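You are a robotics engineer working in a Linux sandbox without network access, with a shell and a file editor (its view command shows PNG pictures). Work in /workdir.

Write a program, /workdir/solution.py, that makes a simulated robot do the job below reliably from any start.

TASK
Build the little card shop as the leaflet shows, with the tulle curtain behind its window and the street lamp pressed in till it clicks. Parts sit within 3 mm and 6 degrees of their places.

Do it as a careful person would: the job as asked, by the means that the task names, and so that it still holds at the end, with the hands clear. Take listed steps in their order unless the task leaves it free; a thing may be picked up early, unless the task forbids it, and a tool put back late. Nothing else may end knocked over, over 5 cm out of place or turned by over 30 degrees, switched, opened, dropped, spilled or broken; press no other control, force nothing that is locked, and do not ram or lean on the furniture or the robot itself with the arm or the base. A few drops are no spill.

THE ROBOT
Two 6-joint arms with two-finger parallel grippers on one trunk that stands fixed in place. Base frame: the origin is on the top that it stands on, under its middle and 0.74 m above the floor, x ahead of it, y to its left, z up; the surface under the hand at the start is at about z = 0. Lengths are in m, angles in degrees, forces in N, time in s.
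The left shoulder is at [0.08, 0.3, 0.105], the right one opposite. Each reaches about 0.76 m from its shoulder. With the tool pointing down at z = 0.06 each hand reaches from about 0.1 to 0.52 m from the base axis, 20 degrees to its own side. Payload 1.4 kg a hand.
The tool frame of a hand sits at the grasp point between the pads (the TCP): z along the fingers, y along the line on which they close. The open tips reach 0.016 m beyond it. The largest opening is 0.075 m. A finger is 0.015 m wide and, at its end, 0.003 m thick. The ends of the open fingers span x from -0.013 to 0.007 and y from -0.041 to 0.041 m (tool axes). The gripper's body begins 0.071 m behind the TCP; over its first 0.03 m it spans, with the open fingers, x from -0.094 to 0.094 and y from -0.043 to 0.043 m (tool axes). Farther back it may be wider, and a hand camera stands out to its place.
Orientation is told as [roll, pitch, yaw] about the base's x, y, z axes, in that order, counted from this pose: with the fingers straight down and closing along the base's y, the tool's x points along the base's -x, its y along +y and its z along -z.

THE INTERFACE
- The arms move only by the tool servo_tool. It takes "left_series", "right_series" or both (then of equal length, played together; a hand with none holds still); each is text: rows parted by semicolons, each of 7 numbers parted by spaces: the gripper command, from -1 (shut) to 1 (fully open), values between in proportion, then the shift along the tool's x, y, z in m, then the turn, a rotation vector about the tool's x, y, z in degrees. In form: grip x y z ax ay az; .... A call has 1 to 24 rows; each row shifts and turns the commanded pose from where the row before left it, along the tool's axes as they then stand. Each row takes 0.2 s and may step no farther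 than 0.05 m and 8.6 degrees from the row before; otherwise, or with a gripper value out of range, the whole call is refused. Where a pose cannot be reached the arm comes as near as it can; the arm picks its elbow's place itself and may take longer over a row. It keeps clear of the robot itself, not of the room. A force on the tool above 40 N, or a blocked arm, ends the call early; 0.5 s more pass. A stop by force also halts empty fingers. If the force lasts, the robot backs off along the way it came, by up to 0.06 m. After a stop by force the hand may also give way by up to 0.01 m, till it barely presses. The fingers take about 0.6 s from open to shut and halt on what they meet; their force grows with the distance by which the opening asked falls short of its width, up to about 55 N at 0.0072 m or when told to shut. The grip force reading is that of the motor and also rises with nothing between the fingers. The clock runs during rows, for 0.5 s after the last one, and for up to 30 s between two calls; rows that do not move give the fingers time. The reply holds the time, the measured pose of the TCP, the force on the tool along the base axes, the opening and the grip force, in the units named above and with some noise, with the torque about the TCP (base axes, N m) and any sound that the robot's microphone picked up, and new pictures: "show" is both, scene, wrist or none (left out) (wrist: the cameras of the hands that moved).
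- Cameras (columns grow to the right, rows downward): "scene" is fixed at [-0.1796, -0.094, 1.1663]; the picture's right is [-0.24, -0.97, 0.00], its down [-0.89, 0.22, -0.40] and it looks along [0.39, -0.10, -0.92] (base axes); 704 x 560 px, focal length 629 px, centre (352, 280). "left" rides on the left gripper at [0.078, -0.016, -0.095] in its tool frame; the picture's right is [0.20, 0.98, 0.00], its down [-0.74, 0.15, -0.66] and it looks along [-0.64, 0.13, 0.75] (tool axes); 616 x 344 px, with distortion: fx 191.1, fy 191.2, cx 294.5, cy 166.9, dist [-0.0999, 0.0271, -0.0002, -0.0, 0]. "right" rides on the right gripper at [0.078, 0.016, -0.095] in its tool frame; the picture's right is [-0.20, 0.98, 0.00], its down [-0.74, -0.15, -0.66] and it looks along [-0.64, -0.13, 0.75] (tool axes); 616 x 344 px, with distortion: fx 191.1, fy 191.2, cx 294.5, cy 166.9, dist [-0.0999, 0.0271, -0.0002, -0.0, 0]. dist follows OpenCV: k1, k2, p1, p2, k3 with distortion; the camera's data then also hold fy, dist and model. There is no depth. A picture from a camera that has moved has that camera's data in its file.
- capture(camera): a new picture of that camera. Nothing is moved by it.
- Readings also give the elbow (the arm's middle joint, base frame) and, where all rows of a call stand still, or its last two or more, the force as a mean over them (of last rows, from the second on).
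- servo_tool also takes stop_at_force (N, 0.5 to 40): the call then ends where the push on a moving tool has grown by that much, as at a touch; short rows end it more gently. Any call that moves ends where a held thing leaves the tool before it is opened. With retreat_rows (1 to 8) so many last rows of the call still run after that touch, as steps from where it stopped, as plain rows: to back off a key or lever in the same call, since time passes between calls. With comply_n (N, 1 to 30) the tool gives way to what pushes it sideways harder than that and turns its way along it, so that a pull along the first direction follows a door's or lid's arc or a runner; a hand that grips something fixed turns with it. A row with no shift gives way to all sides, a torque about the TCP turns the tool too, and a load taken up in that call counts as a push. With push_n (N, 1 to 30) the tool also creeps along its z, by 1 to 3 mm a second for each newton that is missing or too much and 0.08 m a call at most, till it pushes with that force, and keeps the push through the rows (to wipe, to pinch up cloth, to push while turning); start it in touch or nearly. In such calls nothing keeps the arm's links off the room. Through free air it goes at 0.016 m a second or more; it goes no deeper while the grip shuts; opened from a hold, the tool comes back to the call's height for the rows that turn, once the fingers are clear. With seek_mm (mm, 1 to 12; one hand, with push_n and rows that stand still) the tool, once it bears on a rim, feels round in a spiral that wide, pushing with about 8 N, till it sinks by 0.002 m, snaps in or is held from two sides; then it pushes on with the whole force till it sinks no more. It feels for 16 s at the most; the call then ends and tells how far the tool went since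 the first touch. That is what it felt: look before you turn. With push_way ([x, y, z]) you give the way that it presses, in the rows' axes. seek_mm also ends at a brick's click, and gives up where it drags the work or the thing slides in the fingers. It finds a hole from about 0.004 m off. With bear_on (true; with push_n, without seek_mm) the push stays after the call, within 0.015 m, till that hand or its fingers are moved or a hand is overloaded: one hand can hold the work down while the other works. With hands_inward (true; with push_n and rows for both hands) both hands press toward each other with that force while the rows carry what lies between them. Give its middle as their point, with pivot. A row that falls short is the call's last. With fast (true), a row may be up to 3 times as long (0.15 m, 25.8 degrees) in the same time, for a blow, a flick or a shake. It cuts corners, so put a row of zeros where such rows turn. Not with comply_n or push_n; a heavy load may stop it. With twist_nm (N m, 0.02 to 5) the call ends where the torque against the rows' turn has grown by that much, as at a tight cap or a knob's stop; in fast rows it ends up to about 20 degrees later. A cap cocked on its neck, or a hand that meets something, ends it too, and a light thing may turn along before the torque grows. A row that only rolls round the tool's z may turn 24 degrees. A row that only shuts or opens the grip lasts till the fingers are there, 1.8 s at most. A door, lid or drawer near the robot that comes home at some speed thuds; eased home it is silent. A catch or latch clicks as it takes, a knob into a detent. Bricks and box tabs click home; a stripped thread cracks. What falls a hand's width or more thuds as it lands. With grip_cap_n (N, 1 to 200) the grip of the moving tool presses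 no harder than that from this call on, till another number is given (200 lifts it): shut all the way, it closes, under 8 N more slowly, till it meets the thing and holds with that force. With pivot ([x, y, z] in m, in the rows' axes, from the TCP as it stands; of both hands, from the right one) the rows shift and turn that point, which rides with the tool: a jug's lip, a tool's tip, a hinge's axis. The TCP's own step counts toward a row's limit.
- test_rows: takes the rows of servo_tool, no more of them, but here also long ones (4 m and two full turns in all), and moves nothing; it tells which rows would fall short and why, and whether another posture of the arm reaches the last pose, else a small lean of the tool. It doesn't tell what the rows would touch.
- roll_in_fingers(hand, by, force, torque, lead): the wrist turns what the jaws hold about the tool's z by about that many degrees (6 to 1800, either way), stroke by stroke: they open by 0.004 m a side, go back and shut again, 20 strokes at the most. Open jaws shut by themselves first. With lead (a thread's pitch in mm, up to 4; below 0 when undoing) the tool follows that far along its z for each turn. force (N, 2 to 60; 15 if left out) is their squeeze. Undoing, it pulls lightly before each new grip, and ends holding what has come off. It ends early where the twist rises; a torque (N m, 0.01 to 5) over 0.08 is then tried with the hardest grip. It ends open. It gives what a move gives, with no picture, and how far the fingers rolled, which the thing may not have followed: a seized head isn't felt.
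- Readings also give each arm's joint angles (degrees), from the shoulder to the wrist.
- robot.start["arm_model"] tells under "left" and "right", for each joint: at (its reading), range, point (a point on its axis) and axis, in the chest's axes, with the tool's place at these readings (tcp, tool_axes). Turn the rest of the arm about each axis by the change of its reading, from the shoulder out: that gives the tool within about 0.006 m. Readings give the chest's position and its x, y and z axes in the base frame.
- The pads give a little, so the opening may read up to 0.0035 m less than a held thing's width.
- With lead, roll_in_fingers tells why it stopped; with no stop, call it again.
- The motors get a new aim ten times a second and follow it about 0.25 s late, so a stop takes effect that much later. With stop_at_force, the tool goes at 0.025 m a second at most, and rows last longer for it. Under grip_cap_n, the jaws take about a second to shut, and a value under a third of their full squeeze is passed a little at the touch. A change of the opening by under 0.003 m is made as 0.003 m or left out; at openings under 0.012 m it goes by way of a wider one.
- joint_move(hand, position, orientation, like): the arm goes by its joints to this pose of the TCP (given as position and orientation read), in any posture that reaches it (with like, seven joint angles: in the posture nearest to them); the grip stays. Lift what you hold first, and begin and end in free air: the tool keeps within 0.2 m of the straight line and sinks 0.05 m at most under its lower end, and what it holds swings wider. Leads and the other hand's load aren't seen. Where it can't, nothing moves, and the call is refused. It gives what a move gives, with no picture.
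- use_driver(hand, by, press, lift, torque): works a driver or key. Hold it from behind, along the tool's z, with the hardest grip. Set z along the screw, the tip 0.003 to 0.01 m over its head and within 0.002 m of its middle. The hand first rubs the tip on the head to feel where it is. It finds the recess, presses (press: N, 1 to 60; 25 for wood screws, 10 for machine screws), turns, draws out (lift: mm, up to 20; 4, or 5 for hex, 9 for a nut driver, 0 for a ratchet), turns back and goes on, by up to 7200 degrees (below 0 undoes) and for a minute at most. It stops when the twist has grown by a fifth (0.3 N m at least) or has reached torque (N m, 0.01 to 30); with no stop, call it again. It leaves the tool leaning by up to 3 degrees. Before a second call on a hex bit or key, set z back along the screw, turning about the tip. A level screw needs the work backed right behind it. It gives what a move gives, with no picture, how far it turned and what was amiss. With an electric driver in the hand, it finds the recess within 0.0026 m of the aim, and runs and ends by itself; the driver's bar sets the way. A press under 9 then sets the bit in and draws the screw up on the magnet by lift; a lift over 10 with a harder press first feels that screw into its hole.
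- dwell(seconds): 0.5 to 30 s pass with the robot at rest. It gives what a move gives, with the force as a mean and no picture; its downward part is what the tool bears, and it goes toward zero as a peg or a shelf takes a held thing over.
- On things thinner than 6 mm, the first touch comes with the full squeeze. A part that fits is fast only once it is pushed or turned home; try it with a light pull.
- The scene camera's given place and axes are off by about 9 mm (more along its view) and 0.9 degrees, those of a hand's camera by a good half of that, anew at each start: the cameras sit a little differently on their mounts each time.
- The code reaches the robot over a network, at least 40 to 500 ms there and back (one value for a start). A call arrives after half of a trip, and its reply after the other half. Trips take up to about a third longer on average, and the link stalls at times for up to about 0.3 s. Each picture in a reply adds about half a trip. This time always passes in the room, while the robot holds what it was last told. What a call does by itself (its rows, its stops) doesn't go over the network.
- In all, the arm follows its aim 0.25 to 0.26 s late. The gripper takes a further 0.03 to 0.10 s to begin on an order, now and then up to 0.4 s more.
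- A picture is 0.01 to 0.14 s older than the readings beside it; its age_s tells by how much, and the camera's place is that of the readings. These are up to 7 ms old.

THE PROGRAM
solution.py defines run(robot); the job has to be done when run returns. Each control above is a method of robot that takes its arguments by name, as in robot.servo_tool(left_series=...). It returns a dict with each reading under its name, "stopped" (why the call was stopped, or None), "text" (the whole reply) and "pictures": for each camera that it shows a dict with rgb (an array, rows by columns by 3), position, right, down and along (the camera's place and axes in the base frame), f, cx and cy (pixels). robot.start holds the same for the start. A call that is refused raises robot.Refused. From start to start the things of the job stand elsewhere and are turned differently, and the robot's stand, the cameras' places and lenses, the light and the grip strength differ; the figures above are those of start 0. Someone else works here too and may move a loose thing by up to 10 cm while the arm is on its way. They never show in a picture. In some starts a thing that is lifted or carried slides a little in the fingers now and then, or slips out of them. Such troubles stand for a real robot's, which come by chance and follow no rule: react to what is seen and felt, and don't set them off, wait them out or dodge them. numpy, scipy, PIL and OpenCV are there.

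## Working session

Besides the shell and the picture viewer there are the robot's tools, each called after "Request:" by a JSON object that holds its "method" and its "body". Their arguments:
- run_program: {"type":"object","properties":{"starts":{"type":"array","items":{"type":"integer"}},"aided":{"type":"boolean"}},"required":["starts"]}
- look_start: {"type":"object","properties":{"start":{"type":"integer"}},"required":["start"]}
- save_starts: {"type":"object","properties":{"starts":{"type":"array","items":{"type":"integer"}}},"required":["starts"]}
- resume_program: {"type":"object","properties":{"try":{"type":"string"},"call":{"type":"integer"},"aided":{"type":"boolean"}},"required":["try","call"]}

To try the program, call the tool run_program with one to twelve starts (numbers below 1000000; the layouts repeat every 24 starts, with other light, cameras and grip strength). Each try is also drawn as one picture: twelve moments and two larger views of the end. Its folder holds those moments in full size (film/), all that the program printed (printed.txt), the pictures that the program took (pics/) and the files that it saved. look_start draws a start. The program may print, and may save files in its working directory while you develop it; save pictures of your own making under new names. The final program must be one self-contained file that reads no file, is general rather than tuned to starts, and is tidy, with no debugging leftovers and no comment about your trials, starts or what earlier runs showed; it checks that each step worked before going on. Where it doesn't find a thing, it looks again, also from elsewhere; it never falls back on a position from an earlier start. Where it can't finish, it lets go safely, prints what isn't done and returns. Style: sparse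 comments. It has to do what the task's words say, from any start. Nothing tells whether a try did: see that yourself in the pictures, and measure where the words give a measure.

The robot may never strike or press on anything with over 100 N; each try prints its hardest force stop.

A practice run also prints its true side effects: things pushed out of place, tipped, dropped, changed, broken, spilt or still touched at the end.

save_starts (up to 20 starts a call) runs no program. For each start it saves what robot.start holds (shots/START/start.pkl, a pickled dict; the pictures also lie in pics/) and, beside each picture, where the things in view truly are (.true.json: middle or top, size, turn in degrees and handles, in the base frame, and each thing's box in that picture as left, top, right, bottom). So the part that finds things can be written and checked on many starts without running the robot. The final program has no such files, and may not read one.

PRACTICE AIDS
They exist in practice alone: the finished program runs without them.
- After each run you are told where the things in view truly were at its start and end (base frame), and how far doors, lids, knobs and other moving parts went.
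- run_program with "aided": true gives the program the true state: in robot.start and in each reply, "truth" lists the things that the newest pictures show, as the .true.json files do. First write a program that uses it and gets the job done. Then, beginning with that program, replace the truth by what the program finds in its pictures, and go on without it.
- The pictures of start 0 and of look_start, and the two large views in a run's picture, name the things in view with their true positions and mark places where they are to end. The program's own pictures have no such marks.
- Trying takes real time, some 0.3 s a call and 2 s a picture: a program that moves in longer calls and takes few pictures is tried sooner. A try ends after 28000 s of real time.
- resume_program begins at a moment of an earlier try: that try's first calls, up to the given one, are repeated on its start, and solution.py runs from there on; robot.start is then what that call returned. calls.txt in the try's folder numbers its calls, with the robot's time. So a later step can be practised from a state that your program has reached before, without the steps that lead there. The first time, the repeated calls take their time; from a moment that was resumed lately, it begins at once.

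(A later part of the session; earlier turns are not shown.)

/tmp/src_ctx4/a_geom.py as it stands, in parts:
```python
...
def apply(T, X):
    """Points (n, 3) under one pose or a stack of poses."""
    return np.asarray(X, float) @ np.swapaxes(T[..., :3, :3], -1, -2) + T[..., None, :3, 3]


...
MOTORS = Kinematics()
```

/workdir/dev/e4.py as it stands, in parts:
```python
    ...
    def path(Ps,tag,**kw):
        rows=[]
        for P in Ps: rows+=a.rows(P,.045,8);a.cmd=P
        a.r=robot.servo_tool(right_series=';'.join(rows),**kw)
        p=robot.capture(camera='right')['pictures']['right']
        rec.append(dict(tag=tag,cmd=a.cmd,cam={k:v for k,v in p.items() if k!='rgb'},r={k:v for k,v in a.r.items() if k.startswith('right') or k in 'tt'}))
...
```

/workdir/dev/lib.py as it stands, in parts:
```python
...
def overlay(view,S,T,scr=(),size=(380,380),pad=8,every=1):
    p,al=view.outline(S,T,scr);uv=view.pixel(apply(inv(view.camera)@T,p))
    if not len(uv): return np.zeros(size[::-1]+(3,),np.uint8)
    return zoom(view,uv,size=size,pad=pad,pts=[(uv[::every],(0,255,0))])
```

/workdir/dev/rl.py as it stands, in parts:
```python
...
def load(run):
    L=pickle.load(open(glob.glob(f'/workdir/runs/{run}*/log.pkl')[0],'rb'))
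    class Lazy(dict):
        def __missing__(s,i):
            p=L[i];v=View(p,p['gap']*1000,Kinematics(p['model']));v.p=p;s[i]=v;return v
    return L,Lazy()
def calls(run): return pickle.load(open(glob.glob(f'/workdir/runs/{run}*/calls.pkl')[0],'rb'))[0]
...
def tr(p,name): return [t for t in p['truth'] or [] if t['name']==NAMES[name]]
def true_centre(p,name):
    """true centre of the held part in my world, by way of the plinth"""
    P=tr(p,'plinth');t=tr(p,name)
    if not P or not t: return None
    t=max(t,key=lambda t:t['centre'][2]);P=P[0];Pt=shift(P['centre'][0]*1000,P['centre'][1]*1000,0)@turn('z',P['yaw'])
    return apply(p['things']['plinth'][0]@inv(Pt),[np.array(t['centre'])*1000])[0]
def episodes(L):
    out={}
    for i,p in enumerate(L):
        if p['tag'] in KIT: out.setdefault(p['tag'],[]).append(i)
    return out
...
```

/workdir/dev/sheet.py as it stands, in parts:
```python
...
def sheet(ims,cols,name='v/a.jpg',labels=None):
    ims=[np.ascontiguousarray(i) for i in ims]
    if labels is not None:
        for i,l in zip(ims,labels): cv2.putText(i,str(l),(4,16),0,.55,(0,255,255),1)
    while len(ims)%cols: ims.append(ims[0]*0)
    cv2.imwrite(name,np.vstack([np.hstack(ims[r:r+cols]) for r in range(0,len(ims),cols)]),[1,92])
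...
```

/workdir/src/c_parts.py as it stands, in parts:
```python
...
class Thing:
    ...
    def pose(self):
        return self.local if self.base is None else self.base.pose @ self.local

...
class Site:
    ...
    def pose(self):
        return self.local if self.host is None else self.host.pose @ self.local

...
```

Request:
{"method": "run_program", "body": {"starts": [0,7,1], "aided": true}}

```text
start 0: the program ran to its end; ended at 1293 s after 807 calls; force stops 0; side effects: none; picture: runs/021_start0/film.png
truly, at the start (base frame, m): shop plinth middle [0.283, -0.46, 0.051], turned 77.0 degrees; striped rear wall middle [0.426, -0.176, 0.048], turned -84.0 degrees; short side wall middle [0.263, -0.232, 0.048], turned -84.0 degrees; short side wall middle [0.31, -0.147, 0.048], turned -84.0 degrees; shop front wall middle [0.37, -0.181, 0.048], turned -84.0 degrees; tulle curtain middle [0.207, -0.238, 0.045], turned -84.0 degrees; arched gate middle [0.197, -0.149, 0.04], turned -84.0 degrees; little dress form middle [0.214, -0.752, 0.035], turned -139.0 degrees; little shop counter middle [0.105, -0.516, 0.017], turned 70.0 degrees; little rose pot middle [0.427, -0.527, 0.016], turned -77.0 degrees; little rose pot middle [0.248, -0.633, 0.016], turned -7.0 degrees; lattice roof middle [0.383, -0.73, 0.023], turned 74.0 degrees; roof sign middle [0.253, -0.148, 0.024], turned -84.0 degrees; brick chimney middle [0.087, -0.613, 0.017], turned 20.0 degrees; little street lamp middle [0.149, -0.628, 0.038], turned 76.0 degrees; blue house page middle [0.37, 0.245, 0.005], turned -92.0 degrees
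truly, at the end (base frame, m): shop plinth middle [0.282, -0.46, 0.051], turned 77.0 degrees; striped rear wall middle [0.222, -0.446, 0.058], turned 77.0 degrees; little rose pot middle [0.349, -0.428, 0.024], turned 43.0 degrees; little rose pot middle [0.34, -0.467, 0.024], turned -35.0 degrees; lattice roof middle [0.264, -0.456, 0.118], turned 77.0 degrees; roof sign middle [0.26, -0.472, 0.149], turned 78.0 degrees; brick chimney middle [0.272, -0.423, 0.148], turned 76.0 degrees; little street lamp middle [0.323, -0.551, 0.046], turned -132.0 degrees; blue house page middle [0.37, 0.245, 0.005], turned -92.0 degrees; scrapbook leaflet middle [0.579, 0.38, 0.133], turned -90.0 degrees; back cover middle [0.23, 0.38, 0.035], turned -90.0 degrees; shop-front cover middle [0.218, 0.2, 0.006], turned -88.0 degrees; pink house page middle [0.37, 0.515, 0.005], turned -88.0 degrees; brass thumb nut middle [0.27, 0.08, 0.006], turned 90.0 degrees; wooden spacer bead middle [0.218, 0.09, 0.005], turned 90.0 degrees; brass thumb nut middle [0.27, 0.024, 0.006], turned 90.0 degrees
8  0.    0.09] F [-0.6, 0.9, -1.9]
   lower -6 [-4.51 -1.56  2.32 -0.71  0.46 -0.02] F [1.6, -0.4, 8.2]
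   lower 8 [-4.52 -1.85  7.47  0.06  0.06 -0.  ] F [-0.3, 0.3, -0.9]
   load 159 [ 0.4   0.26 -0.23  0.39  0.02  0.69] 0.20 0.49 [-3.  3.  3.]
   plinth [ 269.42 -458.28   -0.21   77.09] 0.0
   lower -6 [-6.93 -1.16  2.31 -0.91  0.41  0.11] F [1.0, -0.4, 7.1]
   lower 8 [-7.16 -0.94  8.44 -0.24  0.12  0.09] F [-1.1, 0.4, -1.5]
   lower -6 [ 4.41 -1.39  0.81 -0.85  0.14 -0.02] F [0.5, -1.3, 6.9]
   press 6 [ 5.07 -1.23 -0.16 -0.76 -0.17  0.01] F [0.5, -0.3, 8.0]
 true (array([-0.15, 18.44, 95.  ,  0.  ]), 0) want [ 0. 20. 97.  0.] curtain 11 gate 3
== chimney cost 0.6 tilt -10 [ 0.  0. 33.] pic 161 call 740
   locate chimney 161 0.86 [  75.74 -612.42   -0.01   18.63]
   locate chimney 162 0.83 [  76.42 -612.62   -0.17   19.85]
   load 165 [ 0.07  0.27  0.2  -0.1   0.02  0.06] 0.49 0.59 [-2.   3.   1.5]
 gap 17.0 force 55 call 752
   load 166 [ 0.12  0.09  0.14 -0.03 -0.01  0.02] 0.42 0.42 [0. 0. 0.]
   locate roof 166 0.82 [ 251.39 -453.5    95.07   77.42]
   load 167 [ 0.09  0.17  0.23 -0.05 -0.01  0.03] 0.39 0.42 [-2.   3.   1.5]
   locate roof 167 0.81 [ 251.19 -453.65   95.36   77.5 ]
   load 168 [ 0.09  0.13  0.21 -0.04 -0.02  0.01] 0.36 0.37 [-2.   3.   1.5]
   locate roof 168 0.81 [ 250.83 -454.31   95.23   77.35]
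   lower -2 [-1.13 -1.32 -2.4   0.15  0.09 -0.36] F [2.1, 0.1, 2.5]
   press 6 [-0.63 -1.11 -3.49  0.26  0.21 -0.38] F [-0.3, 0.2, 6.9]
 true (array([ 34.78,  18.29, 131.  ,  -1.  ]), 0) want [ 34.73  19.26 133.44   0.26] curtain 11 gate 3
== sign cost 1.3 tilt -5 [ 0.  0. 34.] pic 170 call 769
   locate rack 170 0.71 [ 299.48 -184.97    0.71  -84.  ]
   locate rack 171 0.65 [ 300.   -186.61    0.62  -84.13]
   load 174 [-0.77  0.41  0.08 -0.08 -0.02  0.29] 0.17 0.49 [-2.   2.  -1.5]
 gap 2.0 force 55 call 782
   load 175 [-0.46  0.35  0.11 -0.06 -0.03  0.2 ] 0.46 0.54 [-1.  1.  0.]
   locate roof 175 0.77 [ 250.92 -455.22   94.66   77.21]
   load 176 [-0.72  0.43  0.12 -0.03 -0.03  0.25] 0.35 0.49 [-2.   2.   1.5]
   locate roof 176 0.73 [ 251.27 -455.07   94.92   77.16]
   load 177 [-0.72  0.42  0.13 -0.03 -0.03  0.27] 0.39 0.44 [-1.  1.  0.]
   locate roof 177 0.74 [ 251.63 -454.87   95.4    77.13]
   lower -2 [ 1.26 -0.22 -1.78 -0.09 -0.32  0.47] F [2.6, -2.0, 2.1]
   press 6 [ 0.32  0.63 -3.41  0.09 -0.02  0.66] F [-1.6, 1.0, 6.0]
 true (array([-16.64,  18.74, 131.  ,   1.  ]), 0) want [-16.76  18.07 133.57   0.04] curtain 11 gate 3

start 7: the program ran to its end; ended at 784 s after 524 calls; force stops 0; side effects: cs roof is still touched; picture: runs/021_start7/film.png
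truly, at the start (base frame, m): shop plinth middle [0.277, -0.409, 0.051], turned -91.0 degrees; striped rear wall middle [0.441, -0.2, 0.048], turned -90.0 degrees; short side wall middle [0.273, -0.24, 0.048], turned -90.0 degrees; short side wall middle [0.329, -0.16, 0.048], turned -90.0 degrees; shop front wall middle [0.385, -0.2, 0.048], turned -90.0 degrees; tulle curtain middle [0.217, -0.24, 0.045], turned -90.0 degrees; arched gate middle [0.215, -0.15, 0.04], turned -90.0 degrees; little dress form middle [0.254, -0.595, 0.035], turned 125.0 degrees; little shop counter middle [0.142, -0.502, 0.017], turned -58.0 degrees; little rose pot middle [0.352, -0.561, 0.016], turned -112.0 degrees; little rose pot middle [0.399, -0.486, 0.016], turned -54.0 degrees; lattice roof middle [0.365, -0.708, 0.023], turned -90.0 degrees; roof sign middle [0.271, -0.155, 0.024], turned -90.0 degrees; brick chimney middle [0.058, -0.53, 0.017], turned 61.0 degrees; little street lamp middle [0.219, -0.68, 0.038], turned 113.0 degrees; blue house page middle [0.37, 0.245, 0.005], turned -92.0 degrees
truly, at the end (base frame, m): shop plinth middle [0.278, -0.409, 0.051], turned -91.0 degrees; striped rear wall middle [0.34, -0.411, 0.058], turned 89.0 degrees; short side wall middle [0.296, -0.482, 0.058], turned 179.0 degrees; short side wall middle [0.299, -0.338, 0.058], turned 179.0 degrees; shop front wall middle [0.256, -0.408, 0.058], turned -91.0 degrees; tulle curtain middle [0.275, -0.435, 0.046], turned 89.0 degrees; arched gate middle [0.241, -0.37, 0.042], turned 89.0 degrees; little dress form middle [0.291, -0.435, 0.043], turned 137.0 degrees; little shop counter middle [0.313, -0.376, 0.025], turned -92.0 degrees; little rose pot middle [0.216, -0.454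, 0.026], turned -54.0 degrees; little rose pot middle [0.219, -0.414, 0.024], turned -146.0 degrees; lattice roof middle [0.357, -0.702, 0.167], turned -89.0 degrees; roof sign middle [0.271, -0.155, 0.024], turned -90.0 degrees; brick chimney middle [0.058, -0.53, 0.017], turned 61.0 degrees; little street lamp middle [0.22, -0.328, 0.046], turned -175.0 degrees; blue house page middle [0.37, 0.245, 0.005], turned -92.0 degrees
41  5.01 12.1   0.38 -0.34  0.23] F [-0.7, 0.4, -2.3]
   lower -2 [ 3.73  3.35  3.88  1.08 -1.15 -0.04] F [0.6, 0.6, 4.9]
   lower 12 [ 3.93  4.32 11.68  0.6  -0.28  0.05] F [0.8, 0.5, -1.0]
   load 126 [ 0.13 -0.01  0.04 -0.    0.   -0.  ] 0.08 0.16 [-2. -1. -3.]
   plinth [ 283.24 -411.58   -0.01  -91.19] 0.63
   lower -2 [ 3.4   5.19  1.76  0.83 -0.87 -0.06] F [0.8, -0.6, 4.5]
   lower 12 [ 3.66  6.59 11.39  0.39 -0.22  0.13] F [-0.5, 0.5, -1.5]
   lower -2 [ 2.23  0.53  0.19  0.22 -0.33 -0.09] F [0.7, -1.0, 3.4]
   press 6 [ 2.62  2.27 -3.52  0.52 -0.21 -0.16] F [1.1, -0.5, 3.7]
 true (array([ 47.06, -60.19,  12.  ,  37.  ]), 92) want [ 46. -58.   8.  75.] curtain 11 gate 2
== lamp cost 0.3 tilt 5 [ 0.  0. 63.] pic 128 call 461
   locate lamp 128 0.73 [ 223.41 -680.11    0.19   -0.  ]
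   locate lamp 129 0.71 [ 224.03 -680.16    0.25   -0.  ]
   load 132 [-0.61 -0.17 -0.27  0.04  0.02 -0.01] 0.16 0.38 [ 1. -3.  3.]
 gap 14.2 force 59 call 474
   load 133 [-0.23 -0.02 -0.07  0.01 -0.01 -0.  ] 0.22 0.31 [ 1. -2.  3.]
   plinth [ 281.62 -410.62   -0.09  -91.15] 0.73
   load 134 [-0.69 -0.15 -0.27  0.04  0.01 -0.01] 0.17 0.33 [ 2. -4.  3.]
   plinth [ 282.6  -410.29   -0.18  -91.44] 0.77
   load 135 [-0.78 -0.13 -0.3   0.03  0.01 -0.01] 0.22 0.35 [ 1.  -2.   4.5]
   plinth [ 282.64 -410.53   -0.15  -91.47] 0.74
   lower 0 [-5.38 -2.31  2.58 -0.36  0.94 -0.27] F [-0.2, 0.4, 5.5]
   press 8 [-5.7  -1.52  0.86  0.22  1.19 -0.22] F [-0.6, 2.6, 9.5]
   !! call 488 None ['heard: snap']
   press 14 [-0.83  1.64 -0.94  1.27  0.01  0.05] F [-2.2, 2.1, 17.0]
   press 20 [-0.51  2.89 -1.5   1.69 -0.01  0.14] F [-2.0, 2.0, 22.7]
   press 26 [-0.4   4.49 -3.28  2.11 -0.04 -0.07] F [-0.3, 1.1, 28.0]
   press 32 [-0.19  5.57 -6.75  2.61 -0.   -0.09] F [-1.1, 2.0, 32.0]
 true (array([-79.98, -59.4 ,   8.  , -84.  ]), 0) want [-80. -60.   6. 165.] curtain 11 gate 2
== roof cost 0.7 tilt -20 [ 0.  0. 47.] pic 137 call 495
   locate roof 137 0.75 [ 368.05 -707.9    -0.16  -90.18]
roof: the hand did not get where it was sent
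roof: the hand did not get where it was sent
== roof cost 0.7 tilt -20 [ 0.  0. 47.] pic 138 call 505
   locate roof 138 0.76 [ 365.37 -708.18   -0.02  -88.94]
roof: the hand did not get where it was sent
== roof cost 0.7 tilt -20 [ 0.  0. 47.] pic 139 call 511
   locate roof 139 0.78 [ 365.24 -708.8     0.42  -89.  ]
   locate roof 140 0.57 [ 366.17 -708.59    0.96  -88.96]
roof: the hand did not get where it was sent
TROUBLE the roof could not be set in

start 1: the program crashed; ended at 1003 s after 580 calls; force stops 0; side effects: cs chimney is still touched; picture: runs/021_start1/film.png
truly, at the start (base frame, m): shop plinth middle [0.328, -0.378, 0.051], turned -7.0 degrees; striped rear wall middle [0.435, -0.175, 0.048], turned -90.0 degrees; short side wall middle [0.267, -0.215, 0.048], turned -90.0 degrees; short side wall middle [0.323, -0.135, 0.048], turned -90.0 degrees; shop front wall middle [0.379, -0.175, 0.048], turned -90.0 degrees; tulle curtain middle [0.211, -0.215, 0.045], turned -90.0 degrees; arched gate middle [0.21, -0.125, 0.04], turned -90.0 degrees; little dress form middle [0.085, -0.629, 0.035], turned -158.0 degrees; little shop counter middle [0.104, -0.511, 0.017], turned 31.0 degrees; little rose pot middle [0.164, -0.466, 0.016], turned -161.0 degrees; little rose pot middle [0.152, -0.688, 0.016], turned 151.0 degrees; lattice roof middle [0.307, -0.584, 0.023], turned -94.0 degrees; roof sign middle [0.266, -0.13, 0.024], turned -90.0 degrees; brick chimney middle [0.372, -0.759, 0.017], turned -132.0 degrees; little street lamp middle [0.235, -0.758, 0.038], turned 58.0 degrees; blue house page middle [0.37, 0.245, 0.005], turned -92.0 degrees
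truly, at the end (base frame, m): shop plinth middle [0.328, -0.378, 0.051], turned -7.0 degrees; short side wall middle [0.259, -0.349, 0.058], turned 83.0 degrees; little rose pot middle [0.366, -0.441, 0.024], turned 116.0 degrees; little rose pot middle [0.326, -0.436, 0.024], turned 71.0 degrees; lattice roof middle [0.331, -0.358, 0.118], turned -7.0 degrees; roof sign middle [0.266, -0.13, 0.024], turned -90.0 degrees; brick chimney middle [0.368, -0.759, 0.174], turned -131.0 degrees; little street lamp middle [0.241, -0.427, 0.046], turned -114.0 degrees; blue house page middle [0.37, 0.245, 0.005], turned -92.0 degrees; scrapbook leaflet middle [0.579, 0.38, 0.133], turned -90.0 degrees; back cover middle [0.23, 0.38, 0.035], turned -90.0 degrees; shop-front cover middle [0.218, 0.2, 0.006], turned -88.0 degrees; pink house page middle [0.37, 0.515, 0.005], turned -88.0 degrees; brass thumb nut middle [0.27, 0.08, 0.006], turned 90.0 degrees; mailer leaflet middle [0.591, -0.91, 0.133], turned -90.0 degrees; wooden spacer bead middle [0.218, 0.09, 0.005], turned 90.0 degrees
9]
   lower 8 [ 0.56  0.14  9.29  0.11 -0.16  0.07] F [-2.3, 0.2, -1.8]
   lower -6 [ 2.01  0.18  2.54 -0.06 -1.24 -0.04] F [0.8, -0.7, 5.8]
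   lower 8 [-0.12  0.78  9.5   0.01  0.05 -0.04] F [-2.6, 0.7, -3.2]
   lower -6 [ 2.31 -0.44  2.86  0.07 -0.86 -0.03] F [0.8, 0.5, 5.1]
   lower 8 [0.51 0.09 8.7  0.02 0.15 0.06] F [-1.6, -0.2, -1.8]
   load 146 [-0.5   0.19  0.91  0.08 -0.21 -0.22] 0.27 0.49 [3. 3. 3.]
   plinth [ 321.42 -374.97    0.     -6.67] 0.72
   lower -6 [ 2.12  0.04  2.25  0.08 -1.23  0.07] F [1.3, -1.3, 5.1]
   lower 8 [-0.36  0.32  8.91  0.16  0.17  0.07] F [1.0, -0.1, -0.3]
   lower -6 [ 2.1   0.92  1.55  0.07 -1.23  0.17] F [-0.2, -0.7, 4.0]
   lower 8 [0.07 1.55 7.61 0.15 0.17 0.07] F [-1.4, -0.4, -1.5]
   lower -6 [ 1.7  -0.79  1.44 -0.02 -1.22 -0.04] F [1.3, -1.4, 6.3]
   lower 8 [-0.55  0.12  7.9   0.06  0.17  0.06] F [-0.9, -0.1, -1.4]
   load 147 [-0.5   0.19  1.31  0.08 -0.3  -0.24] 0.24 0.46 [3.  3.  1.5]
   plinth [ 320.97 -374.62   -0.01   -6.82] 0.65
   lower -6 [ 4.18 -0.26  0.98 -0.03 -1.1  -0.08] F [0.2, -0.5, 4.4]
   press 6 [ 3.65 -0.16  0.28  0.06 -1.31 -0.07] F [-0.2, -0.4, 6.7]
 true (array([ 0.54, 20.22, 95.  ,  0.  ]), 0) want [ 0. 20. 97.  0.] curtain 3 gate 5
== chimney cost 1.6 tilt -25 [ 0.  0. 33.] pic 149 call 568
   locate chimney 149 0.83 [ 367.93 -757.48   -0.08  -40.98]
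   locate chimney 150 0.63 [ 369.74 -758.04    0.1   -41.15]
   load 153 [ 0.3  -0.12  0.03  0.03  0.   -0.04] 0.29 0.57 [ 0. -3.  0.]
 gap 17.1 force 55 call 580
Traceback (most recent call last):
  File "solution.py", line 1603, in run
    b.install(part); v = arm.look()
    ~~~~~~~~~^^^^^^
  File "solution.py", line 1476, in install
    self.set_in()
    ~~~~~~~~~~~^^
  File "solution.py", line 1439, in set_in
    self.line_up()
    ~~~~~~~~~~~~^^
  File "solution.py", line 1350, in line_up
    self.travel(way(15)[0])
    ~~~~~~~~~~~^^^^^^^^^^^^
  File "solution.py", line 1087, in travel
    self.arm.go(self.space().route(self.arm.q, q, self.ceiling()))
                ~~~~~~~~~~~~~~~~~~^^^^^^^^^^^^^^^^^^^^^^^^^^^^^^^
  File "solution.py", line 974, in route
    path = np.linspace(a, b, int(np.abs(b - a).max() / 6) + 2)
                             ~~~^^^^^^^^^^^^^^^^^^^^^^^^^
ValueError: cannot convert float NaN to integer
```

View /workdir/runs/021_start0/film.png

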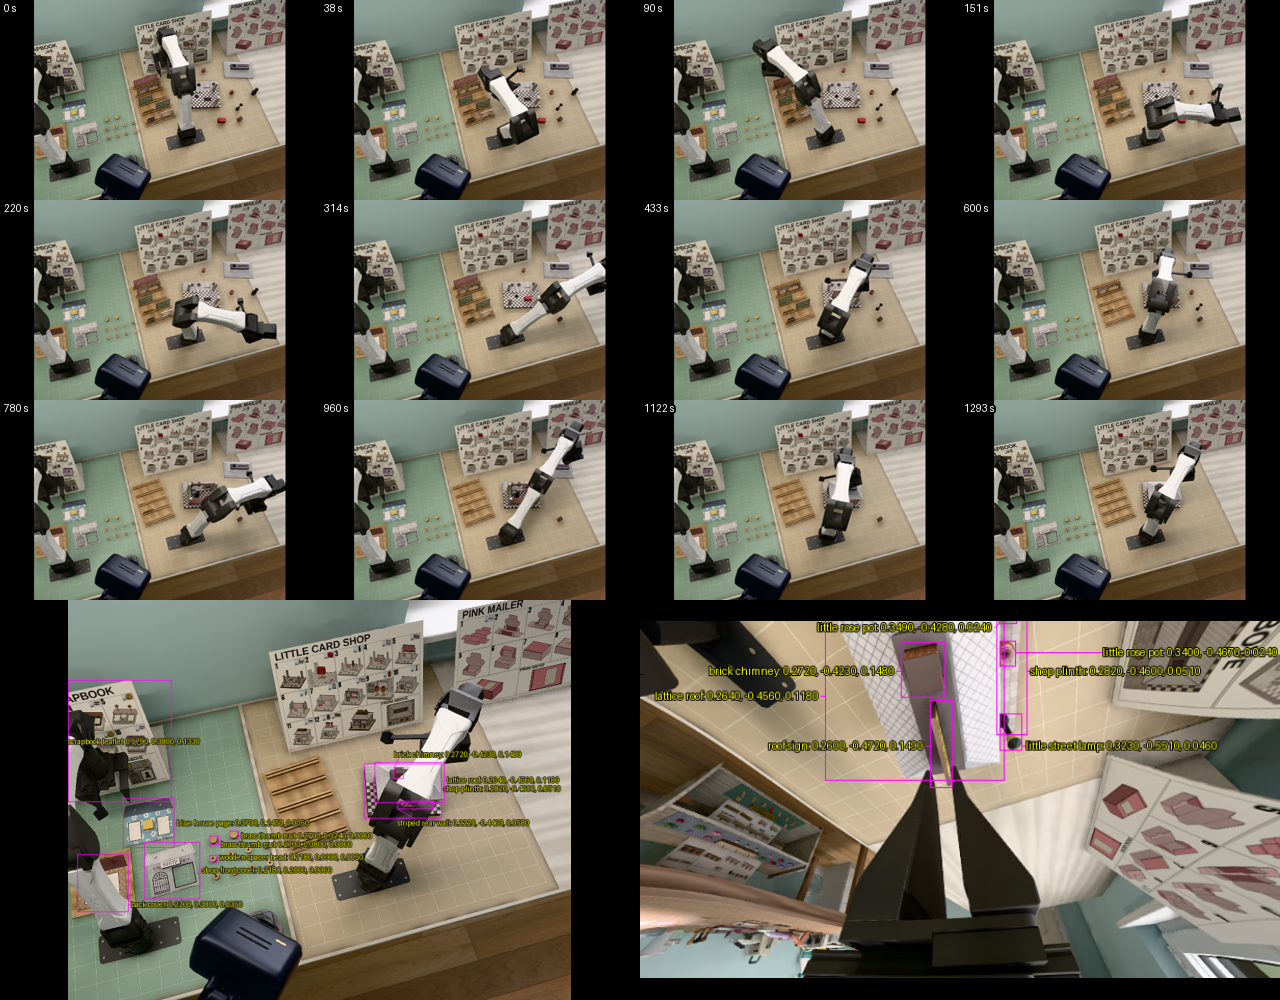

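```bash
cd /workdir; for s in 0 7 1; do echo "#### $s"; grep -E "^==|true|!!|: |gap" runs/021_start$s/printed.txt | sed -e 's/array//; s/  */ /g' | cut -c1-130 | awk '/^==/{printf "%s ",$0;next} /gap/{printf "%s %s ",$1,$2;next} {print}' | sed -e 's/want.*curtain/curtain/' | head -24; done
```

```text
#### 0
== counter cost 1.4 tilt -0 [ 0. 0. 36.] pic 37 call 91 gap 19.0  true (([-33.58, 34.33, 8. , 180. ]), 0) curtain 2 gate 0
== dress form cost 0.2 tilt 5 [ 0. 0. 54.] pic 46 call 128 gap 17.5  true (([ 26.23, 15.29, 8. , -125. ]), 0) curtain 2 gate 0
== curtain cost 0.7 tilt -0 [18. 0. 77.] pic 55 call 163 gap 2.0  true (([ 26.91, -0.97, 8. , 180. ]), 11) curtain 11 gate 0
== rear wall cost 0.4 tilt -10 [ 0. 0. 66.] pic 64 call 201 gap 2.0  true (([ 0.14, 61.61, 16. , 0. ]), 0) curtain 11 gate 0
== left wall cost 0.4 tilt -10 [ 0. 0. 70.] pic 73 call 232 gap 2.0  true (([-72.41, 20.23, 16. , 90. ]), 0) curtain 11 gate 0
== right wall cost 0.4 tilt -10 [ 0. 0. 70.] pic 82 call 274 gap 2.0  true (([72.18, 20.77, 16. , 90. ]), 0) curtain 11 gate 0
== gate cost 0.3 tilt 5 [ 0. 0. 60.] pic 91 call 308 gap 2.2  true (([-38.75, -36.66, 8. , 180. ]), 2) curtain 11 gate 2
== front wall cost 1.3 tilt -15 [-32. 0. 76.] pic 100 call 340 gap 2.0  true (([ 0.83, -21.36, 16. , 0. ]), 0) curtain 11 gate 2
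== left pot cost 1.3 tilt -0 [ 0. 0. 27.] pic 109 call 378 gap 22.0  true (([ 6. , -57.11, 8. , -112. ]), 0) curtain 11 gate 2
== right pot cost 1.3 tilt -0 [ 0. 0. 27.] pic 118 call 409 gap 21.7  true (([ 46.03, -57.11, 8. , -34. ]), 0) curtain 11 gate 2
== lamp cost 0.0 tilt -0 [ 0. 0. 63.] pic 127 call 451 gap 14.5  !! call 533 None ['heard: snap']
 true (([-79.44, -60.42, 8. , 151. ]), 0) curtain 11 gate 3
== roof cost 1.5 tilt -30 [ 0. 0. 47.] pic 137 call 540  !! call 551 stopped in row 5 (right hand): the held thing left the tool; the commanded pose is now the measured one ['stopped in 
roof: stopped in row 5 (right hand): the held thing left the tool; the commanded pose is now the measured one
== roof cost 1.5 tilt -30 [ 0. 0. 47.] pic 147 call 568 roof: the hand did not get where it was sent
roof: no place to look from
 true (([-0.15, 18.44, 95. , 0. ]), 0) curtain 11 gate 3
== chimney cost 0.6 tilt -10 [ 0. 0. 33.] pic 161 call 740 gap 17.0  true (([ 34.78, 18.29, 131. , -1. ]), 0) curtain 11 gate 3
== sign cost 1.3 tilt -5 [ 0. 0. 34.] pic 170 call 769 gap 2.0  true (([-16.64, 18.74, 131. , 1. ]), 0) curtain 11 gate 3
#### 7
== counter cost 0.3 tilt -5 [ 0. 0. 36.] pic 37 call 93 gap 19.1  true (([-33.61, 34.42, 8. , 0. ]), 0) curtain 2 gate 0
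== dress form cost 0.0 tilt -0 [ 0. 0. 54.] pic 46 call 121 gap 17.5  true (([ 25.77, 13.45, 8. , -132. ]), 0) curtain 2 gate 0
== curtain cost 0.7 tilt -0 [18. 0. 77.] pic 55 call 152 gap 2.2  true (([ 26.08, -4.55, 8. , 180. ]), 5) curtain 5 gate 0
== rear wall cost 1.0 tilt -15 [ 0. 0. 66.] pic 64 call 185 gap 2.0  true (([ 0.92, 62.03, 16. , 180. ]), 0) curtain 5 gate 0
== left wall cost 0.5 tilt -10 [ 0. 0. 70.] pic 73 call 221 gap 2.0  true (([-72.36, 19.74, 16. , -90. ]), 0) curtain 11 gate 0
== right wall cost 0.5 tilt -15 [ 0. 0. 70.] pic 82 call 254 gap 2.0  true (([ 72.66, 20.27, 16. , -90. ]), 0) curtain 11 gate 0
== gate cost 0.1 tilt -5 [ 0. 0. 60.] pic 91 call 289 gap 2.2  true (([-38.35, -37.68, 8. , 180. ]), 2) curtain 11 gate 2
== front wall cost 4.3 tilt -15 [-17. 0. 76.] pic 100 call 323 gap 2.3  true (([ -0.62, -22.01, 16. , 0. ]), 0) curtain 11 gate 2
== left pot cost 1.3 tilt -0 [ 0. 0. 27.] pic 109 call 354 gap 21.8  true (([ 6.01, -57.9 , 8. , -55. ]), 0) curtain 11 gate 2
== right pot cost 1.6 tilt 5 [ 0. 0. 27.] pic 118 call 387 gap 22.0  true (([ 47.06, -60.19, 12. , 37. ]), 92) curtain 11 gate 2
== lamp cost 0.3 tilt 5 [ 0. 0. 63.] pic 128 call 461 gap 14.2  !! call 488 None ['heard: snap']
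 true (([-79.98, -59.4 , 8. , -84. ]), 0) curtain 11 gate 2
== roof cost 0.7 tilt -20 [ 0. 0. 47.] pic 137 call 495 roof: the hand did not get where it was sent
roof: the hand did not get where it was sent
== roof cost 0.7 tilt -20 [ 0. 0. 47.] pic 138 call 505 roof: the hand did not get where it was sent
== roof cost 0.7 tilt -20 [ 0. 0. 47.] pic 139 call 511 roof: the hand did not get where it was sent
#### 1
== counter cost 0.3 tilt -5 [ 0. 0. 36.] pic 37 call 90 gap 19.2  true (([-34.41, 34.06, 8. , 180. ]), 0) curtain 2 gate 0
== dress form cost 0.1 tilt -5 [ 0. 0. 54.] pic 46 call 120 gap 17.4  true (([26.57, 13.34, 8. , 37. ]), 0) curtain 2 gate 0
== curtain cost 0.6 tilt -0 [18. 0. 77.] pic 55 call 154 gap 2.1  true (([ 26.03, -6.88, 8. , 180. ]), 2) curtain 2 gate 0
== rear wall cost 0.2 tilt -10 [ 0. 0. 66.] pic 64 call 186 gap 2.1  true (([ 0.51, 61.52, 16. , 180. ]), 0) curtain 2 gate 0
== left wall cost 2.3 tilt -10 [ 0. 0. 70.] pic 73 call 218 gap 2.1  true (([-71.03, 20.5 , 16. , 90. ]), 0) curtain 2 gate 0
== right wall cost 3.1 tilt 5 [10. 0. 70.] pic 82 call 252 gap 2.1  true (([ 72.11, 19.94, 16. , -90. ]), 0) curtain 2 gate 0
== gate cost 0.1 tilt -5 [ 0. 0. 60.] pic 91 call 286 gap 2.1  true (([-38.78, -37. , 8. , 180. ]), 4) curtain 2 gate 4
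== front wall cost 2.5 tilt -5 [-32. 0. 76.] pic 100 call 322 gap 2.1  true (([ -0.3, -22.2, 16. , 0. ]), 0) curtain 2 gate 4
== left pot cost 1.3 tilt -0 [ 0. 0. 27.] pic 109 call 354 gap 21.9  true (([ 6.08, -57.69, 8. , 78. ]), 0) curtain 2 gate 4
== right pot cost 1.2 tilt -0 [ 0. 0. 27.] pic 118 call 383 gap 21.9  true (([ 45.39, -57.9 , 8. , 123. ]), 0) curtain 2 gate 4
== lamp cost 0.2 tilt 10 [ 0. 0. 63.] pic 127 call 416 gap 13.8  !! call 448 None ['heard: snap']
 true (([ -80.26, -60.23, 8. , -107. ]), 0) curtain 2 gate 4
== roof cost 0.1 tilt -5 [ 0. 0. 47.] pic 136 call 454 gap 29.4  true (([ 0.54, 20.22, 95. , 0. ]), 0) curtain 3 gate 5
== chimney cost 1.6 tilt -25 [ 0. 0. 33.] pic 149 call 568 gap 17.1 ValueError: cannot convert float NaN to integer
```

```bash
cd /workdir; cat > /tmp/c1.py <<'E'
import sys; sys.path.insert(0,'/workdir/dev')
from rl import *
C=calls(sys.argv[1])
for c in C:
    if int(sys.argv[2])<=c['n']<=int(sys.argv[3]):
        print(c['n'],'%.0f'%c['t'],'q',np.array(c['joints'])[[0,1,3,4,5,6]] if 'q' not in c else c['q'].round(1),'q-aim',(c['q']-c['aim']).round(1) if 'q' in c else '', 'F',c['force'],'g %.1f'%(c['gap']*1000),c['opts'] or '',(c['stopped'] or '')[:50])
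E
python /tmp/c1.py 021_start0 540 552; python /tmp/c1.py 021_start0 568 590;echo; python /tmp/c1.py 021_start7 495 524; python /tmp/c1.py 021_start1 574 582
```

```text
541 908 q [-49.3  53.8  23.4  76.6 116.2  50.4] q-aim [ 0.9 -0.1  0.6 -0.5  0.1 -0.1] F [-0.7, 2.7, -1.4] g 50.0  
543 910 q [-49.5  57.9  30.7  71.  115.8  50.2] q-aim [ 0.3  1.1 -0.1  0.1  0.3  0. ] F [-1.2, -0.2, -0.2] g 50.0  
545 912 q [-49.   53.8  43.3  61.8 115.8  50.4] q-aim [ 0.5  0.9  0.3 -0.5  0.1 -0.6] F [3.7, -4.1, 0.6] g 50.0 {'stop_at_force': 15} 
546 913 q [-49.1  54.1  43.   62.1 115.8  50.4] q-aim [ 0.6  0.7  0.3 -0.3  0.4  0.3] F [0.5, -0.9, -0.3] g 50.0  
547 914 q [-49.1  54.   43.1  62.  115.8  50.2] q-aim [ 0.6  0.7  0.4 -0.4  0.4  0.1] F [0.7, -1.1, 0.2] g 29.3 {'grip_cap_n': 200} 
549 916 q [-49.1  54.3  37.8  66.5 115.6  50.3] q-aim [ 0.6 -0.7  1.4 -1.1  0.2  0.2] F [-3.4, 4.1, -1.5] g 29.3  
551 919 q [-49.   50.8  24.6  76.7 115.5  50.3] q-aim  F [0.2, -0.7, -0.1] g 0.0  stopped in row 5 (right hand): the held thing left
552 920 q [-49.5  50.9  23.9  77.2 115.1  50.1] q-aim [ 0.2  0.4  0.4 -0.4  0.  -0. ] F [0.9, -1.1, 0.0] g 0.0  
569 960 q [-49.6  55.3  21.7  77.7 115.4  50.6] q-aim [ 0.1 -1.2  2.1 -1.1  0.   0.4] F [1.2, -0.4, 0.5] g 50.0  
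571 963 q [-49.1  60.1  25.9  72.9 116.2  50.4] q-aim [-0.1  0.8 -0.8  0.4  0.  -0. ] F [4.2, -3.0, 0.3] g 50.0  
573 965 q [-48.8  55.8  39.9  63.9 116.2  50.8] q-aim [-0.1  1.  -0.7  0.6  0.4 -0.4] F [2.9, -3.4, 1.9] g 50.0 {'stop_at_force': 15} 
574 966 q [-48.9  55.5  40.6  63.3 116.2  50.7] q-aim [-0.2  0.   0.7 -0.4 -0.1 -0.1] F [4.5, -4.2, 1.7] g 50.0  
575 967 q [-48.8  55.8  39.7  63.9 116.4  50.8] q-aim [-0.1  0.3 -0.2  0.2  0.   0. ] F [3.6, -4.1, 1.4] g 29.3 {'grip_cap_n': 200} 
577 970 q [-48.7  57.3  32.6  69.3 116.3  50.8] q-aim [-0.1 -0.2 -0.2  0.2 -0.3  0. ] F [1.8, -2.7, 0.7] g 29.3  
579 973 q [-48.7  49.2  26.4  74.8 116.4  50.5] q-aim [-0.2 -0.1  2.9 -1.1 -0.2 -0.3] F [-0.8, 1.3, -2.6] g 29.3  
580 974 q [-48.8  49.1  27.9  74.3 116.5  50.4] q-aim [-0.2  0.2  1.1 -0.2 -0.1 -0.1] F [4.0, -3.1, 1.5] g 29.3  
581 974 q [-48.7  49.4  23.8  76.8 116.5  50.6] q-aim [-0.  -1.9  3.5 -1.8 -0.3  0.2] F [-0.7, 1.7, -1.5] g 29.3  
582 976 q [-48.6  50.2  21.9  78.  116.4  50.6] q-aim [ 0.   0.  -0.1  0.4 -0.3  0. ] F [0.6, -0.7, -0.6] g 29.3  
583 979 q [-35.3  -7.5  92.3  85.  129.7  -8.6] q-aim [-0.3  0.4 -0.4 -0.  -0.8  0.2] F [1.4, -0.9, 1.6] g 29.3  
585 983 q [-66.4   5.7  84.7  63.7  57.1 -97.7] q-aim [-0.1 -0.3 -0.2  0.7  0.5  0.2] F [0.1, -0.5, 1.0] g 29.3  
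587 989 q [-34.9  -7.8  99.   71.8 109.   41.4] q-aim  F [0.7, -2.2, 1.0] g 29.3  
588 991 q [-28.2 -11.2 106.   73.4 119.8  70.6] q-aim [-0.4 -0.1  0.5 -0.5 -0.7 -0.8] F [-0.2, -1.0, -1.7] g 29.3  
590 993 q [-28.2 -10.7 107.   72.1 120.2  70.9] q-aim [-0.3  0.3 -0.   0.2 -0.3 -0.3] F [2.4, -0.9, 1.9] g 29.3  

496 745 q [   8.7  -26.8  124.2   86.    94.1 -105.8] q-aim [-0.3 -0.1  0.6 -0.4  0.3 -0.4] F [-0.7, -1.6, -1.7] g 50.0  
497 750 q [-19.7  12.6  74.5  85.2  98.6 -35.5] q-aim  F [-2.2, 0.2, -1.5] g 50.0  
498 756 q [-48.3  53.8  20.6  86.5 102.8  34.8] q-aim  F [-1.7, 2.2, -1.6] g 50.0  
499 757 q [-50.9  57.3  15.7  86.4 103.4  40.5] q-aim [ 0.4  1.9 -5.2  2.3  0.1 -0.3] F [-2.5, 1.4, 0.0] g 50.0  
501 759 q [-51.4  54.8  37.3  76.2 103.   40.5] q-aim [ 0.2  2.5 -3.1  1.7  0.2  0.1] F [2.8, -3.0, 0.6] g 50.0  
502 760 q [-51.3  54.   40.2  75.9 102.8  40.4] q-aim [ 0.1  0.6 -0.4 -0.5  0.2 -0.2] F [2.8, -3.1, 1.6] g 50.0  
503 762 q [-51.2  49.8  31.9  84.5 102.8  40.6] q-aim [ 0.   1.2 -1.3  0.7  0.3 -0. ] F [-2.2, 2.8, -2.7] g 50.0  
504 763 q [-51.   49.4  33.4  85.5 102.8  40.6] q-aim [ 0.1  0.9 -1.9  0.9  0.3 -0.1] F [3.4, -4.7, 1.1] g 50.0  
505 764 q [-51.   48.7  33.8  86.6 102.8  40.7] q-aim [ 0.   2.3 -2.5  1.   0.3 -0.1] F [-0.2, -0.2, -0.6] g 50.0  
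506 765 q [-50.9  46.1  37.8  85.6 102.8  40.7] q-aim [ 0.1  1.5 -1.7  0.5  0.3 -0.2] F [3.0, -3.3, 2.2] g 50.0  
507 766 q [-51.4  53.4  22.6  84.4 103.2  40.3] q-aim [ 0.3  1.5 -4.8  2.6 -0.   0.2] F [0.7, 0.0, 0.2] g 50.0  
509 768 q [-51.6  52.6  42.5  72.2 102.6  39.1] q-aim [ 0.3  1.6 -0.7  0.5  0.2  0.2] F [-0.5, 0.3, -1.4] g 50.0  
510 769 q [-51.6  52.2  44.1  71.7 102.5  39.1] q-aim [ 0.1  1.3 -2.3  0.9  0.2 -0.1] F [1.0, -0.9, -0.2] g 50.0  
511 771 q [-51.3  52.6  27.   84.7 102.6  39.2] q-aim [ 0.2  2.8 -4.2  2.2  0.3 -0.2] F [3.3, -3.8, 1.6] g 50.0  
512 772 q [-51.2  53.3  24.1  86.6 102.6  39.2] q-aim [ 0.1  2.1 -4.2  2.1  0.3 -0.2] F [3.4, -3.4, 0.4] g 50.0  
513 773 q [-51.5  54.   23.6  83.5 102.9  38.9] q-aim [ 0.5  2.2 -4.9  2.6  0.   0.3] F [-1.3, 2.5, -1.5] g 50.0  
515 776 q [-52.   52.5  41.1  72.  102.6  38.9] q-aim [ 0.2  1.7 -1.9  0.8  0.2 -0. ] F [1.9, -2.0, -0.1] g 50.0  
517 777 q [-51.9  51.2  47.9  66.3 102.7  38.9] q-aim [ 0.1  1.6 -2.1  1.2  0.1 -0. ] F [3.6, -2.3, 0.6] g 50.0 {'stop_at_force': 15} 
518 778 q [-51.9  51.1  47.9  66.3 102.7  38.9] q-aim [ 0.2  1.6 -2.1  1.1  0.3 -0.1] F [2.4, -3.6, 1.1] g 50.0  
519 780 q [-51.9  50.7  48.7  65.9 102.7  38.9] q-aim [ 0.2  1.2 -1.2  0.7  0.3 -0.1] F [-0.1, 1.3, 0.2] g 29.3 {'grip_cap_n': 200} 
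521 781 q [-51.9  51.   44.6  69.7 102.5  38.9] q-aim [ 0.2  0.6 -0.8  0.3  0.2 -0.2] F [-2.0, 2.2, -1.4] g 29.3  
523 784 q [-51.7  50.3  17.2  88.3 102.7  39. ] q-aim [ 0.3  2.1 -3.9  2.   0.4 -0.1] F [-1.1, 1.2, -0.8] g 29.3  
574 995 q [-56.7  58.1  39.8  55.9  86.  -11.1] q-aim [-0.2 -0.9  2.7 -1.1  0.5 -0.2] F [2.5, -3.8, -0.3] g 39.0  
575 996 q [-56.7  58.2  38.7  56.5  85.9 -11. ] q-aim [-0.3 -0.8  1.6 -0.5  0.5 -0.2] F [-1.2, 2.8, -0.2] g 17.1 {'grip_cap_n': 200} 
577 998 q [-56.8  58.9  32.8  61.1  85.9 -11. ] q-aim [-0.2 -1.6  2.1 -0.6  0.4 -0.3] F [-2.0, 3.7, -1.3] g 17.1  
579 1002 q [-56.5   nan   nan   nan  86.2 -11.2] q-aim [-0.   nan  nan  nan  0.6 -0.3] F [0.8, -0.4, -0.2] g 17.1  
```

```bash
cd /workdir; cat > /tmp/c2.py <<'E'
import sys; sys.path.insert(0,'/workdir/dev')
from rl import *
for run in ('021_start7','021_start1','021_start0'):
    C=[c for c in calls(run) if 'q' in c and np.isfinite(c['q']).all()];print(run)
    tags=[]
    for c in C:
        if c['tag'] not in tags: tags.append(c['tag'])
    o=[]
    for t in tags:
        K=[c for c in C if c['tag']==t];d=np.array([(MOTORS.pose(c['q'])-MOTORS.pose(c['aim']+[0,.45,-.5,.2,0,0]))[:3,3] for c in K])
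        o.append(t[:7]+str(np.median(d,0).round(1)))
    print(' '.join(o))
E
python /tmp/c2.py; python /tmp/c1.py 021_start7 484 496; sed -n 490,494p runs/021_start7/calls.txt | cut -c1-300
```

```text
021_start7
survey[-0.5  0.4 -0.6] counter[-1.2  0.8 -0.8] dress f[-0.6  0.7 -1. ] curtain[-0.4  0.2 -0.3] rear wa[-0.3 -0.5 -1.4] left wa[-1.4 -1.1 -1.2] right w[-0.9 -0.4 -1.3] gate[ 0.  -1.5 -1.7] front w[-0.3 -0.7 -0.8] left po[ 0.5 -0.6 -0.9] right p[ 0.2  0.2 -0. ] lamp[ 1.7 -1.6  2.2] roof[ 1.1 -0.4 -2.1]
021_start1
survey[-1.3  0.7  0.2] counter[-2.8  0.7 -0.2] dress f[-3.1  0.9 -0.1] curtain[-3.2  1.  -0.6] rear wa[-2.7  1.2 -1. ] left wa[-2.7  1.1 -0.8] right w[-2.9  0.4  1. ] gate[-1.8  0.9  0.2] front w[-1.8  1.8  0.2] left po[-2.2  0.9  3.5] right p[-2.4  0.9  1.9] lamp[-1.3  0.8  4.9] roof[-0.4 -1.  -0.5] chimney[-5.1  1.1 -0.8]
021_start0
survey[-0.2  0.5 -0.7] counter[ 0.4  1.4 -2.4] dress f[ 0.7  1.3 -1.1] curtain[ 0.1  0.3 -1.2] rear wa[ 0.6  0.2 -1.8] left wa[ 1.5  0.8 -1.9] right w[ 0.1 -0.2 -1.7] gate[ 1.2 -0.3 -2.3] front w[ 0.6  0.4 -2.9] left po[ 1.2  0.5 -0.5] right p[ 0.3  1.4 -2.6] lamp[ 1.9  1.4 -2.8] roof[-2.6  0.9 -2. ] chimney[-2.2  0.6 -1.5] sign[-2.9  0.7 -2.5]
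484 731 q [   9.7  -31.8  138.4   72.4   94.7 -104.8] q-aim [-0.3  0.3  0.  -0.1  0.4 -0.6] F [-0.2, 0.6, -0.7] g 14.2  
485 732 q [   9.6  -29.1  137.7   72.7   94.9 -104.5] q-aim [-0.4 -0.7 -0.7  0.2  0.6 -0.4] F [-0.7, 0.3, 3.2] g 14.2  
486 733 q [   9.1  -29.9  139.9   70.6   95.8 -105.7] q-aim [-0.6 -0.2 -0.9  0.5  1.3 -0.5] F [-0.2, 0.4, 5.5] g 14.4  
487 734 q [   9.   -29.2  140.    70.5   95.8 -105.8] q-aim [-0.3 -0.6 -2.  -0.5  3.5 -0.5] F [-0.6, 2.6, 9.5] g 14.4  
488 736 q [   8.9  -28.9  139.8   70.7   94.2 -106.1] q-aim [-0.4 -1.6 -3.3 -0.4  4.1 -0.7] F [-2.2, 2.1, 17.0] g 14.0  
489 737 q [   8.9  -28.6  139.8   70.9   94.  -106.2] q-aim [-0.2 -2.3 -4.3 -0.5  6.8 -0.4] F [-2.0, 2.0, 22.7] g 14.0  
490 738 q [   8.9  -28.4  140.    70.8   93.8 -106. ] q-aim [-0.3 -2.8 -5.2 -0.9  8.6 -0. ] F [-0.3, 1.1, 28.0] g 14.2  
491 739 q [   8.9  -27.9  140.5   70.3   93.6 -106. ] q-aim [-0.3 -3.1 -6.  -1.4 10.3 -0.2] F [-1.1, 2.0, 32.0] g 13.9  
492 740 q [   8.9  -28.   139.7   70.2   94.1 -105.7] q-aim [-0.3 -0.2 -0.8 -0.2  0.7 -0.2] F [-3.1, 1.1, 7.0] g 13.9  
493 742 q [   9.1  -27.3  139.7   70.2   94.1 -105.6] q-aim [-0.1  0.5 -0.8 -0.2  0.7 -0.1] F [0.3, 0.5, 1.0] g 24.1 {'grip_cap_n': 200} 
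494 743 q [   8.8  -27.1  124.8   85.4   94.1 -105.8] q-aim [-0.4 -0.3  0.7 -0.4  0.4 -0.5] F [0.0, 0.4, -1.3] g 24.1  
496 745 q [   8.7  -26.8  124.2   86.    94.1 -105.8] q-aim [-0.3 -0.1  0.6 -0.4  0.3 -0.4] F [-0.7, -1.6, -1.7] g 50.0  
490 738.0 s servo_tool
491 739.2 s servo_tool
492 740.5 s servo_tool
493 741.5 s servo_tool
494 743.1 s servo_tool
```

```bash
cd /workdir; cat > /tmp/c3.py <<'E'
import sys; sys.path.insert(0,'/workdir/dev')
from rl import *
L,V=load(sys.argv[1]);name=sys.argv[2];idx=episodes(L)[name];ims=[]
for i in idx:
    p=L[i];T,loc=p['things'][name];c=true_centre(p,name);t=tr(p,name)
    if t: t=min(t,key=lambda t:np.linalg.norm(np.array(t['centre'][:2])*1000-T[:2,3]))
    mine=apply(T,[(0,0,SH[name].high[2]/2)])[0]
    print(i,'held' if loc is not None else '    ','gap %.1f'%(p['gap']*1000),'mine',mine.round(1),'true',t and (t['centre'],t['yaw'],t['tilt']),'err(tool)',None if c is None else (V[i].hand[:3,:3].T@(c-mine)).round(1))
    if loc is not None and len(ims)<10: ims.append(overlay(V[i],SH[name],T,[V[i].fingers],size=(360,360),pad=22))
sheet(ims,5,'v/a.jpg')
E
python /tmp/c3.py 021_start7 'right pot'; grep -A28 "== right pot" runs/021_start7/printed.txt | grep -v plinth | cut -c1-110
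```

```text
118      gap 42.8 mine [ 356.8 -563.1   16.3] true ([0.352, -0.561, 0.016], -112.0, 0) err(tool) [  11.8 -196.9   -6.9]
119      gap 42.8 mine [ 359.9 -561.5   16.3] true ([0.352, -0.561, 0.016], -112.0, 0) err(tool) [   9.2 -197.9   -7.3]
120 held gap 22.0 mine [ 357.3 -561.6   16.3] true ([0.351, -0.56, 0.016], -112.0, 0) err(tool) [  10.4 -196.2   -6.7]
121 held gap 22.0 mine [ 357.2 -561.8   29.9] true ([0.351, -0.56, 0.029], -112.0, 1) err(tool) [-1.   0.3  0.6]
122 held gap 22.0 mine [ 358.6 -562.8  129.3] true ([0.352, -0.563, 0.13], -112.0, 1) err(tool) [-2.7  1.4 -1.1]
123 held gap 22.0 mine [ 226.4 -455.9  133. ] true ([0.22, -0.455, 0.133], -128.0, 0) err(tool) [-0.5  0.8 -0.2]
124 held gap 22.0 mine [ 221.7 -456.3   39.8] true ([0.215, -0.455, 0.04], -128.0, 0) err(tool) [-1.4 -0.2 -0.6]
125 held gap 22.0 mine [ 222.3 -457.9   35.7] true ([0.216, -0.457, 0.036], -129.0, 1) err(tool) [-1.3  1.  -0.2]
126 held gap 22.0 mine [ 225.6 -457.4   35.8] true ([0.214, -0.458, 0.039], -119.0, 50) err(tool) [-6.2 -0.5 -3.5]
127      gap 31.9 mine [ 224.3 -456.4   24. ] true ([0.216, -0.455, 0.026], -54.0, 92) err(tool) [-2.2 -0.2 -2.2]
== right pot cost 1.6 tilt 5 [ 0.  0. 27.] pic 118 call 387
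   locate right pot 118 0.44 [ 359.89 -561.48    0.25   -0.  ]
   locate right pot 119 0.53 [ 358.2  -562.57    0.29   -0.  ]
   load 122 [ 0.02  0.03  0.05 -0.01 -0.   -0.  ] 0.20 0.39 [-2.  0.  0.]
 gap 22.0 force 14 call 399
   load 123 [-0.06  0.02  0.01 -0.01 -0.   -0.  ] 0.18 0.37 [-6.  1.  9.]
   load 124 [ 0.15  0.03  0.07 -0.   -0.   -0.  ] 0.16 0.31 [-6.   2.   7.5]
   load 125 [ 0.22  0.01  0.07 -0.    0.   -0.  ] 0.11 0.24 [-4. -1.  9.]
   lower -2 [ 3.15  3.38  5.08  0.64 -1.25  0.72] F [-1.0, 1.6, 6.2]
   lower 12 [ 3.77  2.82 12.9  -0.04 -0.31  0.3 ] F [-0.7, -0.3, -1.3]
   lower -2 [ 2.6   3.22  4.57  0.59 -1.04  0.32] F [-0.9, -0.9, 6.4]
   lower 12 [ 3.41  5.01 12.1   0.38 -0.34  0.23] F [-0.7, 0.4, -2.3]
   lower -2 [ 3.73  3.35  3.88  1.08 -1.15 -0.04] F [0.6, 0.6, 4.9]
   lower 12 [ 3.93  4.32 11.68  0.6  -0.28  0.05] F [0.8, 0.5, -1.0]
   load 126 [ 0.13 -0.01  0.04 -0.    0.   -0.  ] 0.08 0.16 [-2. -1. -3.]
   lower -2 [ 3.4   5.19  1.76  0.83 -0.87 -0.06] F [0.8, -0.6, 4.5]
   lower 12 [ 3.66  6.59 11.39  0.39 -0.22  0.13] F [-0.5, 0.5, -1.5]
   lower -2 [ 2.23  0.53  0.19  0.22 -0.33 -0.09] F [0.7, -1.0, 3.4]
   press 6 [ 2.62  2.27 -3.52  0.52 -0.21 -0.16] F [1.1, -0.5, 3.7]
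 true (array([ 47.06, -60.19,  12.  ,  37.  ]), 92) want [ 46. -58.   8.  75.] curtain 11 gate 2
== lamp cost 0.3 tilt 5 [ 0.  0. 63.] pic 128 call 461
   locate lamp 128 0.73 [ 223.41 -680.11    0.19   -0.  ]
   locate lamp 129 0.71 [ 224.03 -680.16    0.25   -0.  ]
   load 132 [-0.61 -0.17 -0.27  0.04  0.02 -0.01] 0.16 0.38 [ 1. -3.  3.]
 gap 14.2 force 59 call 474
```

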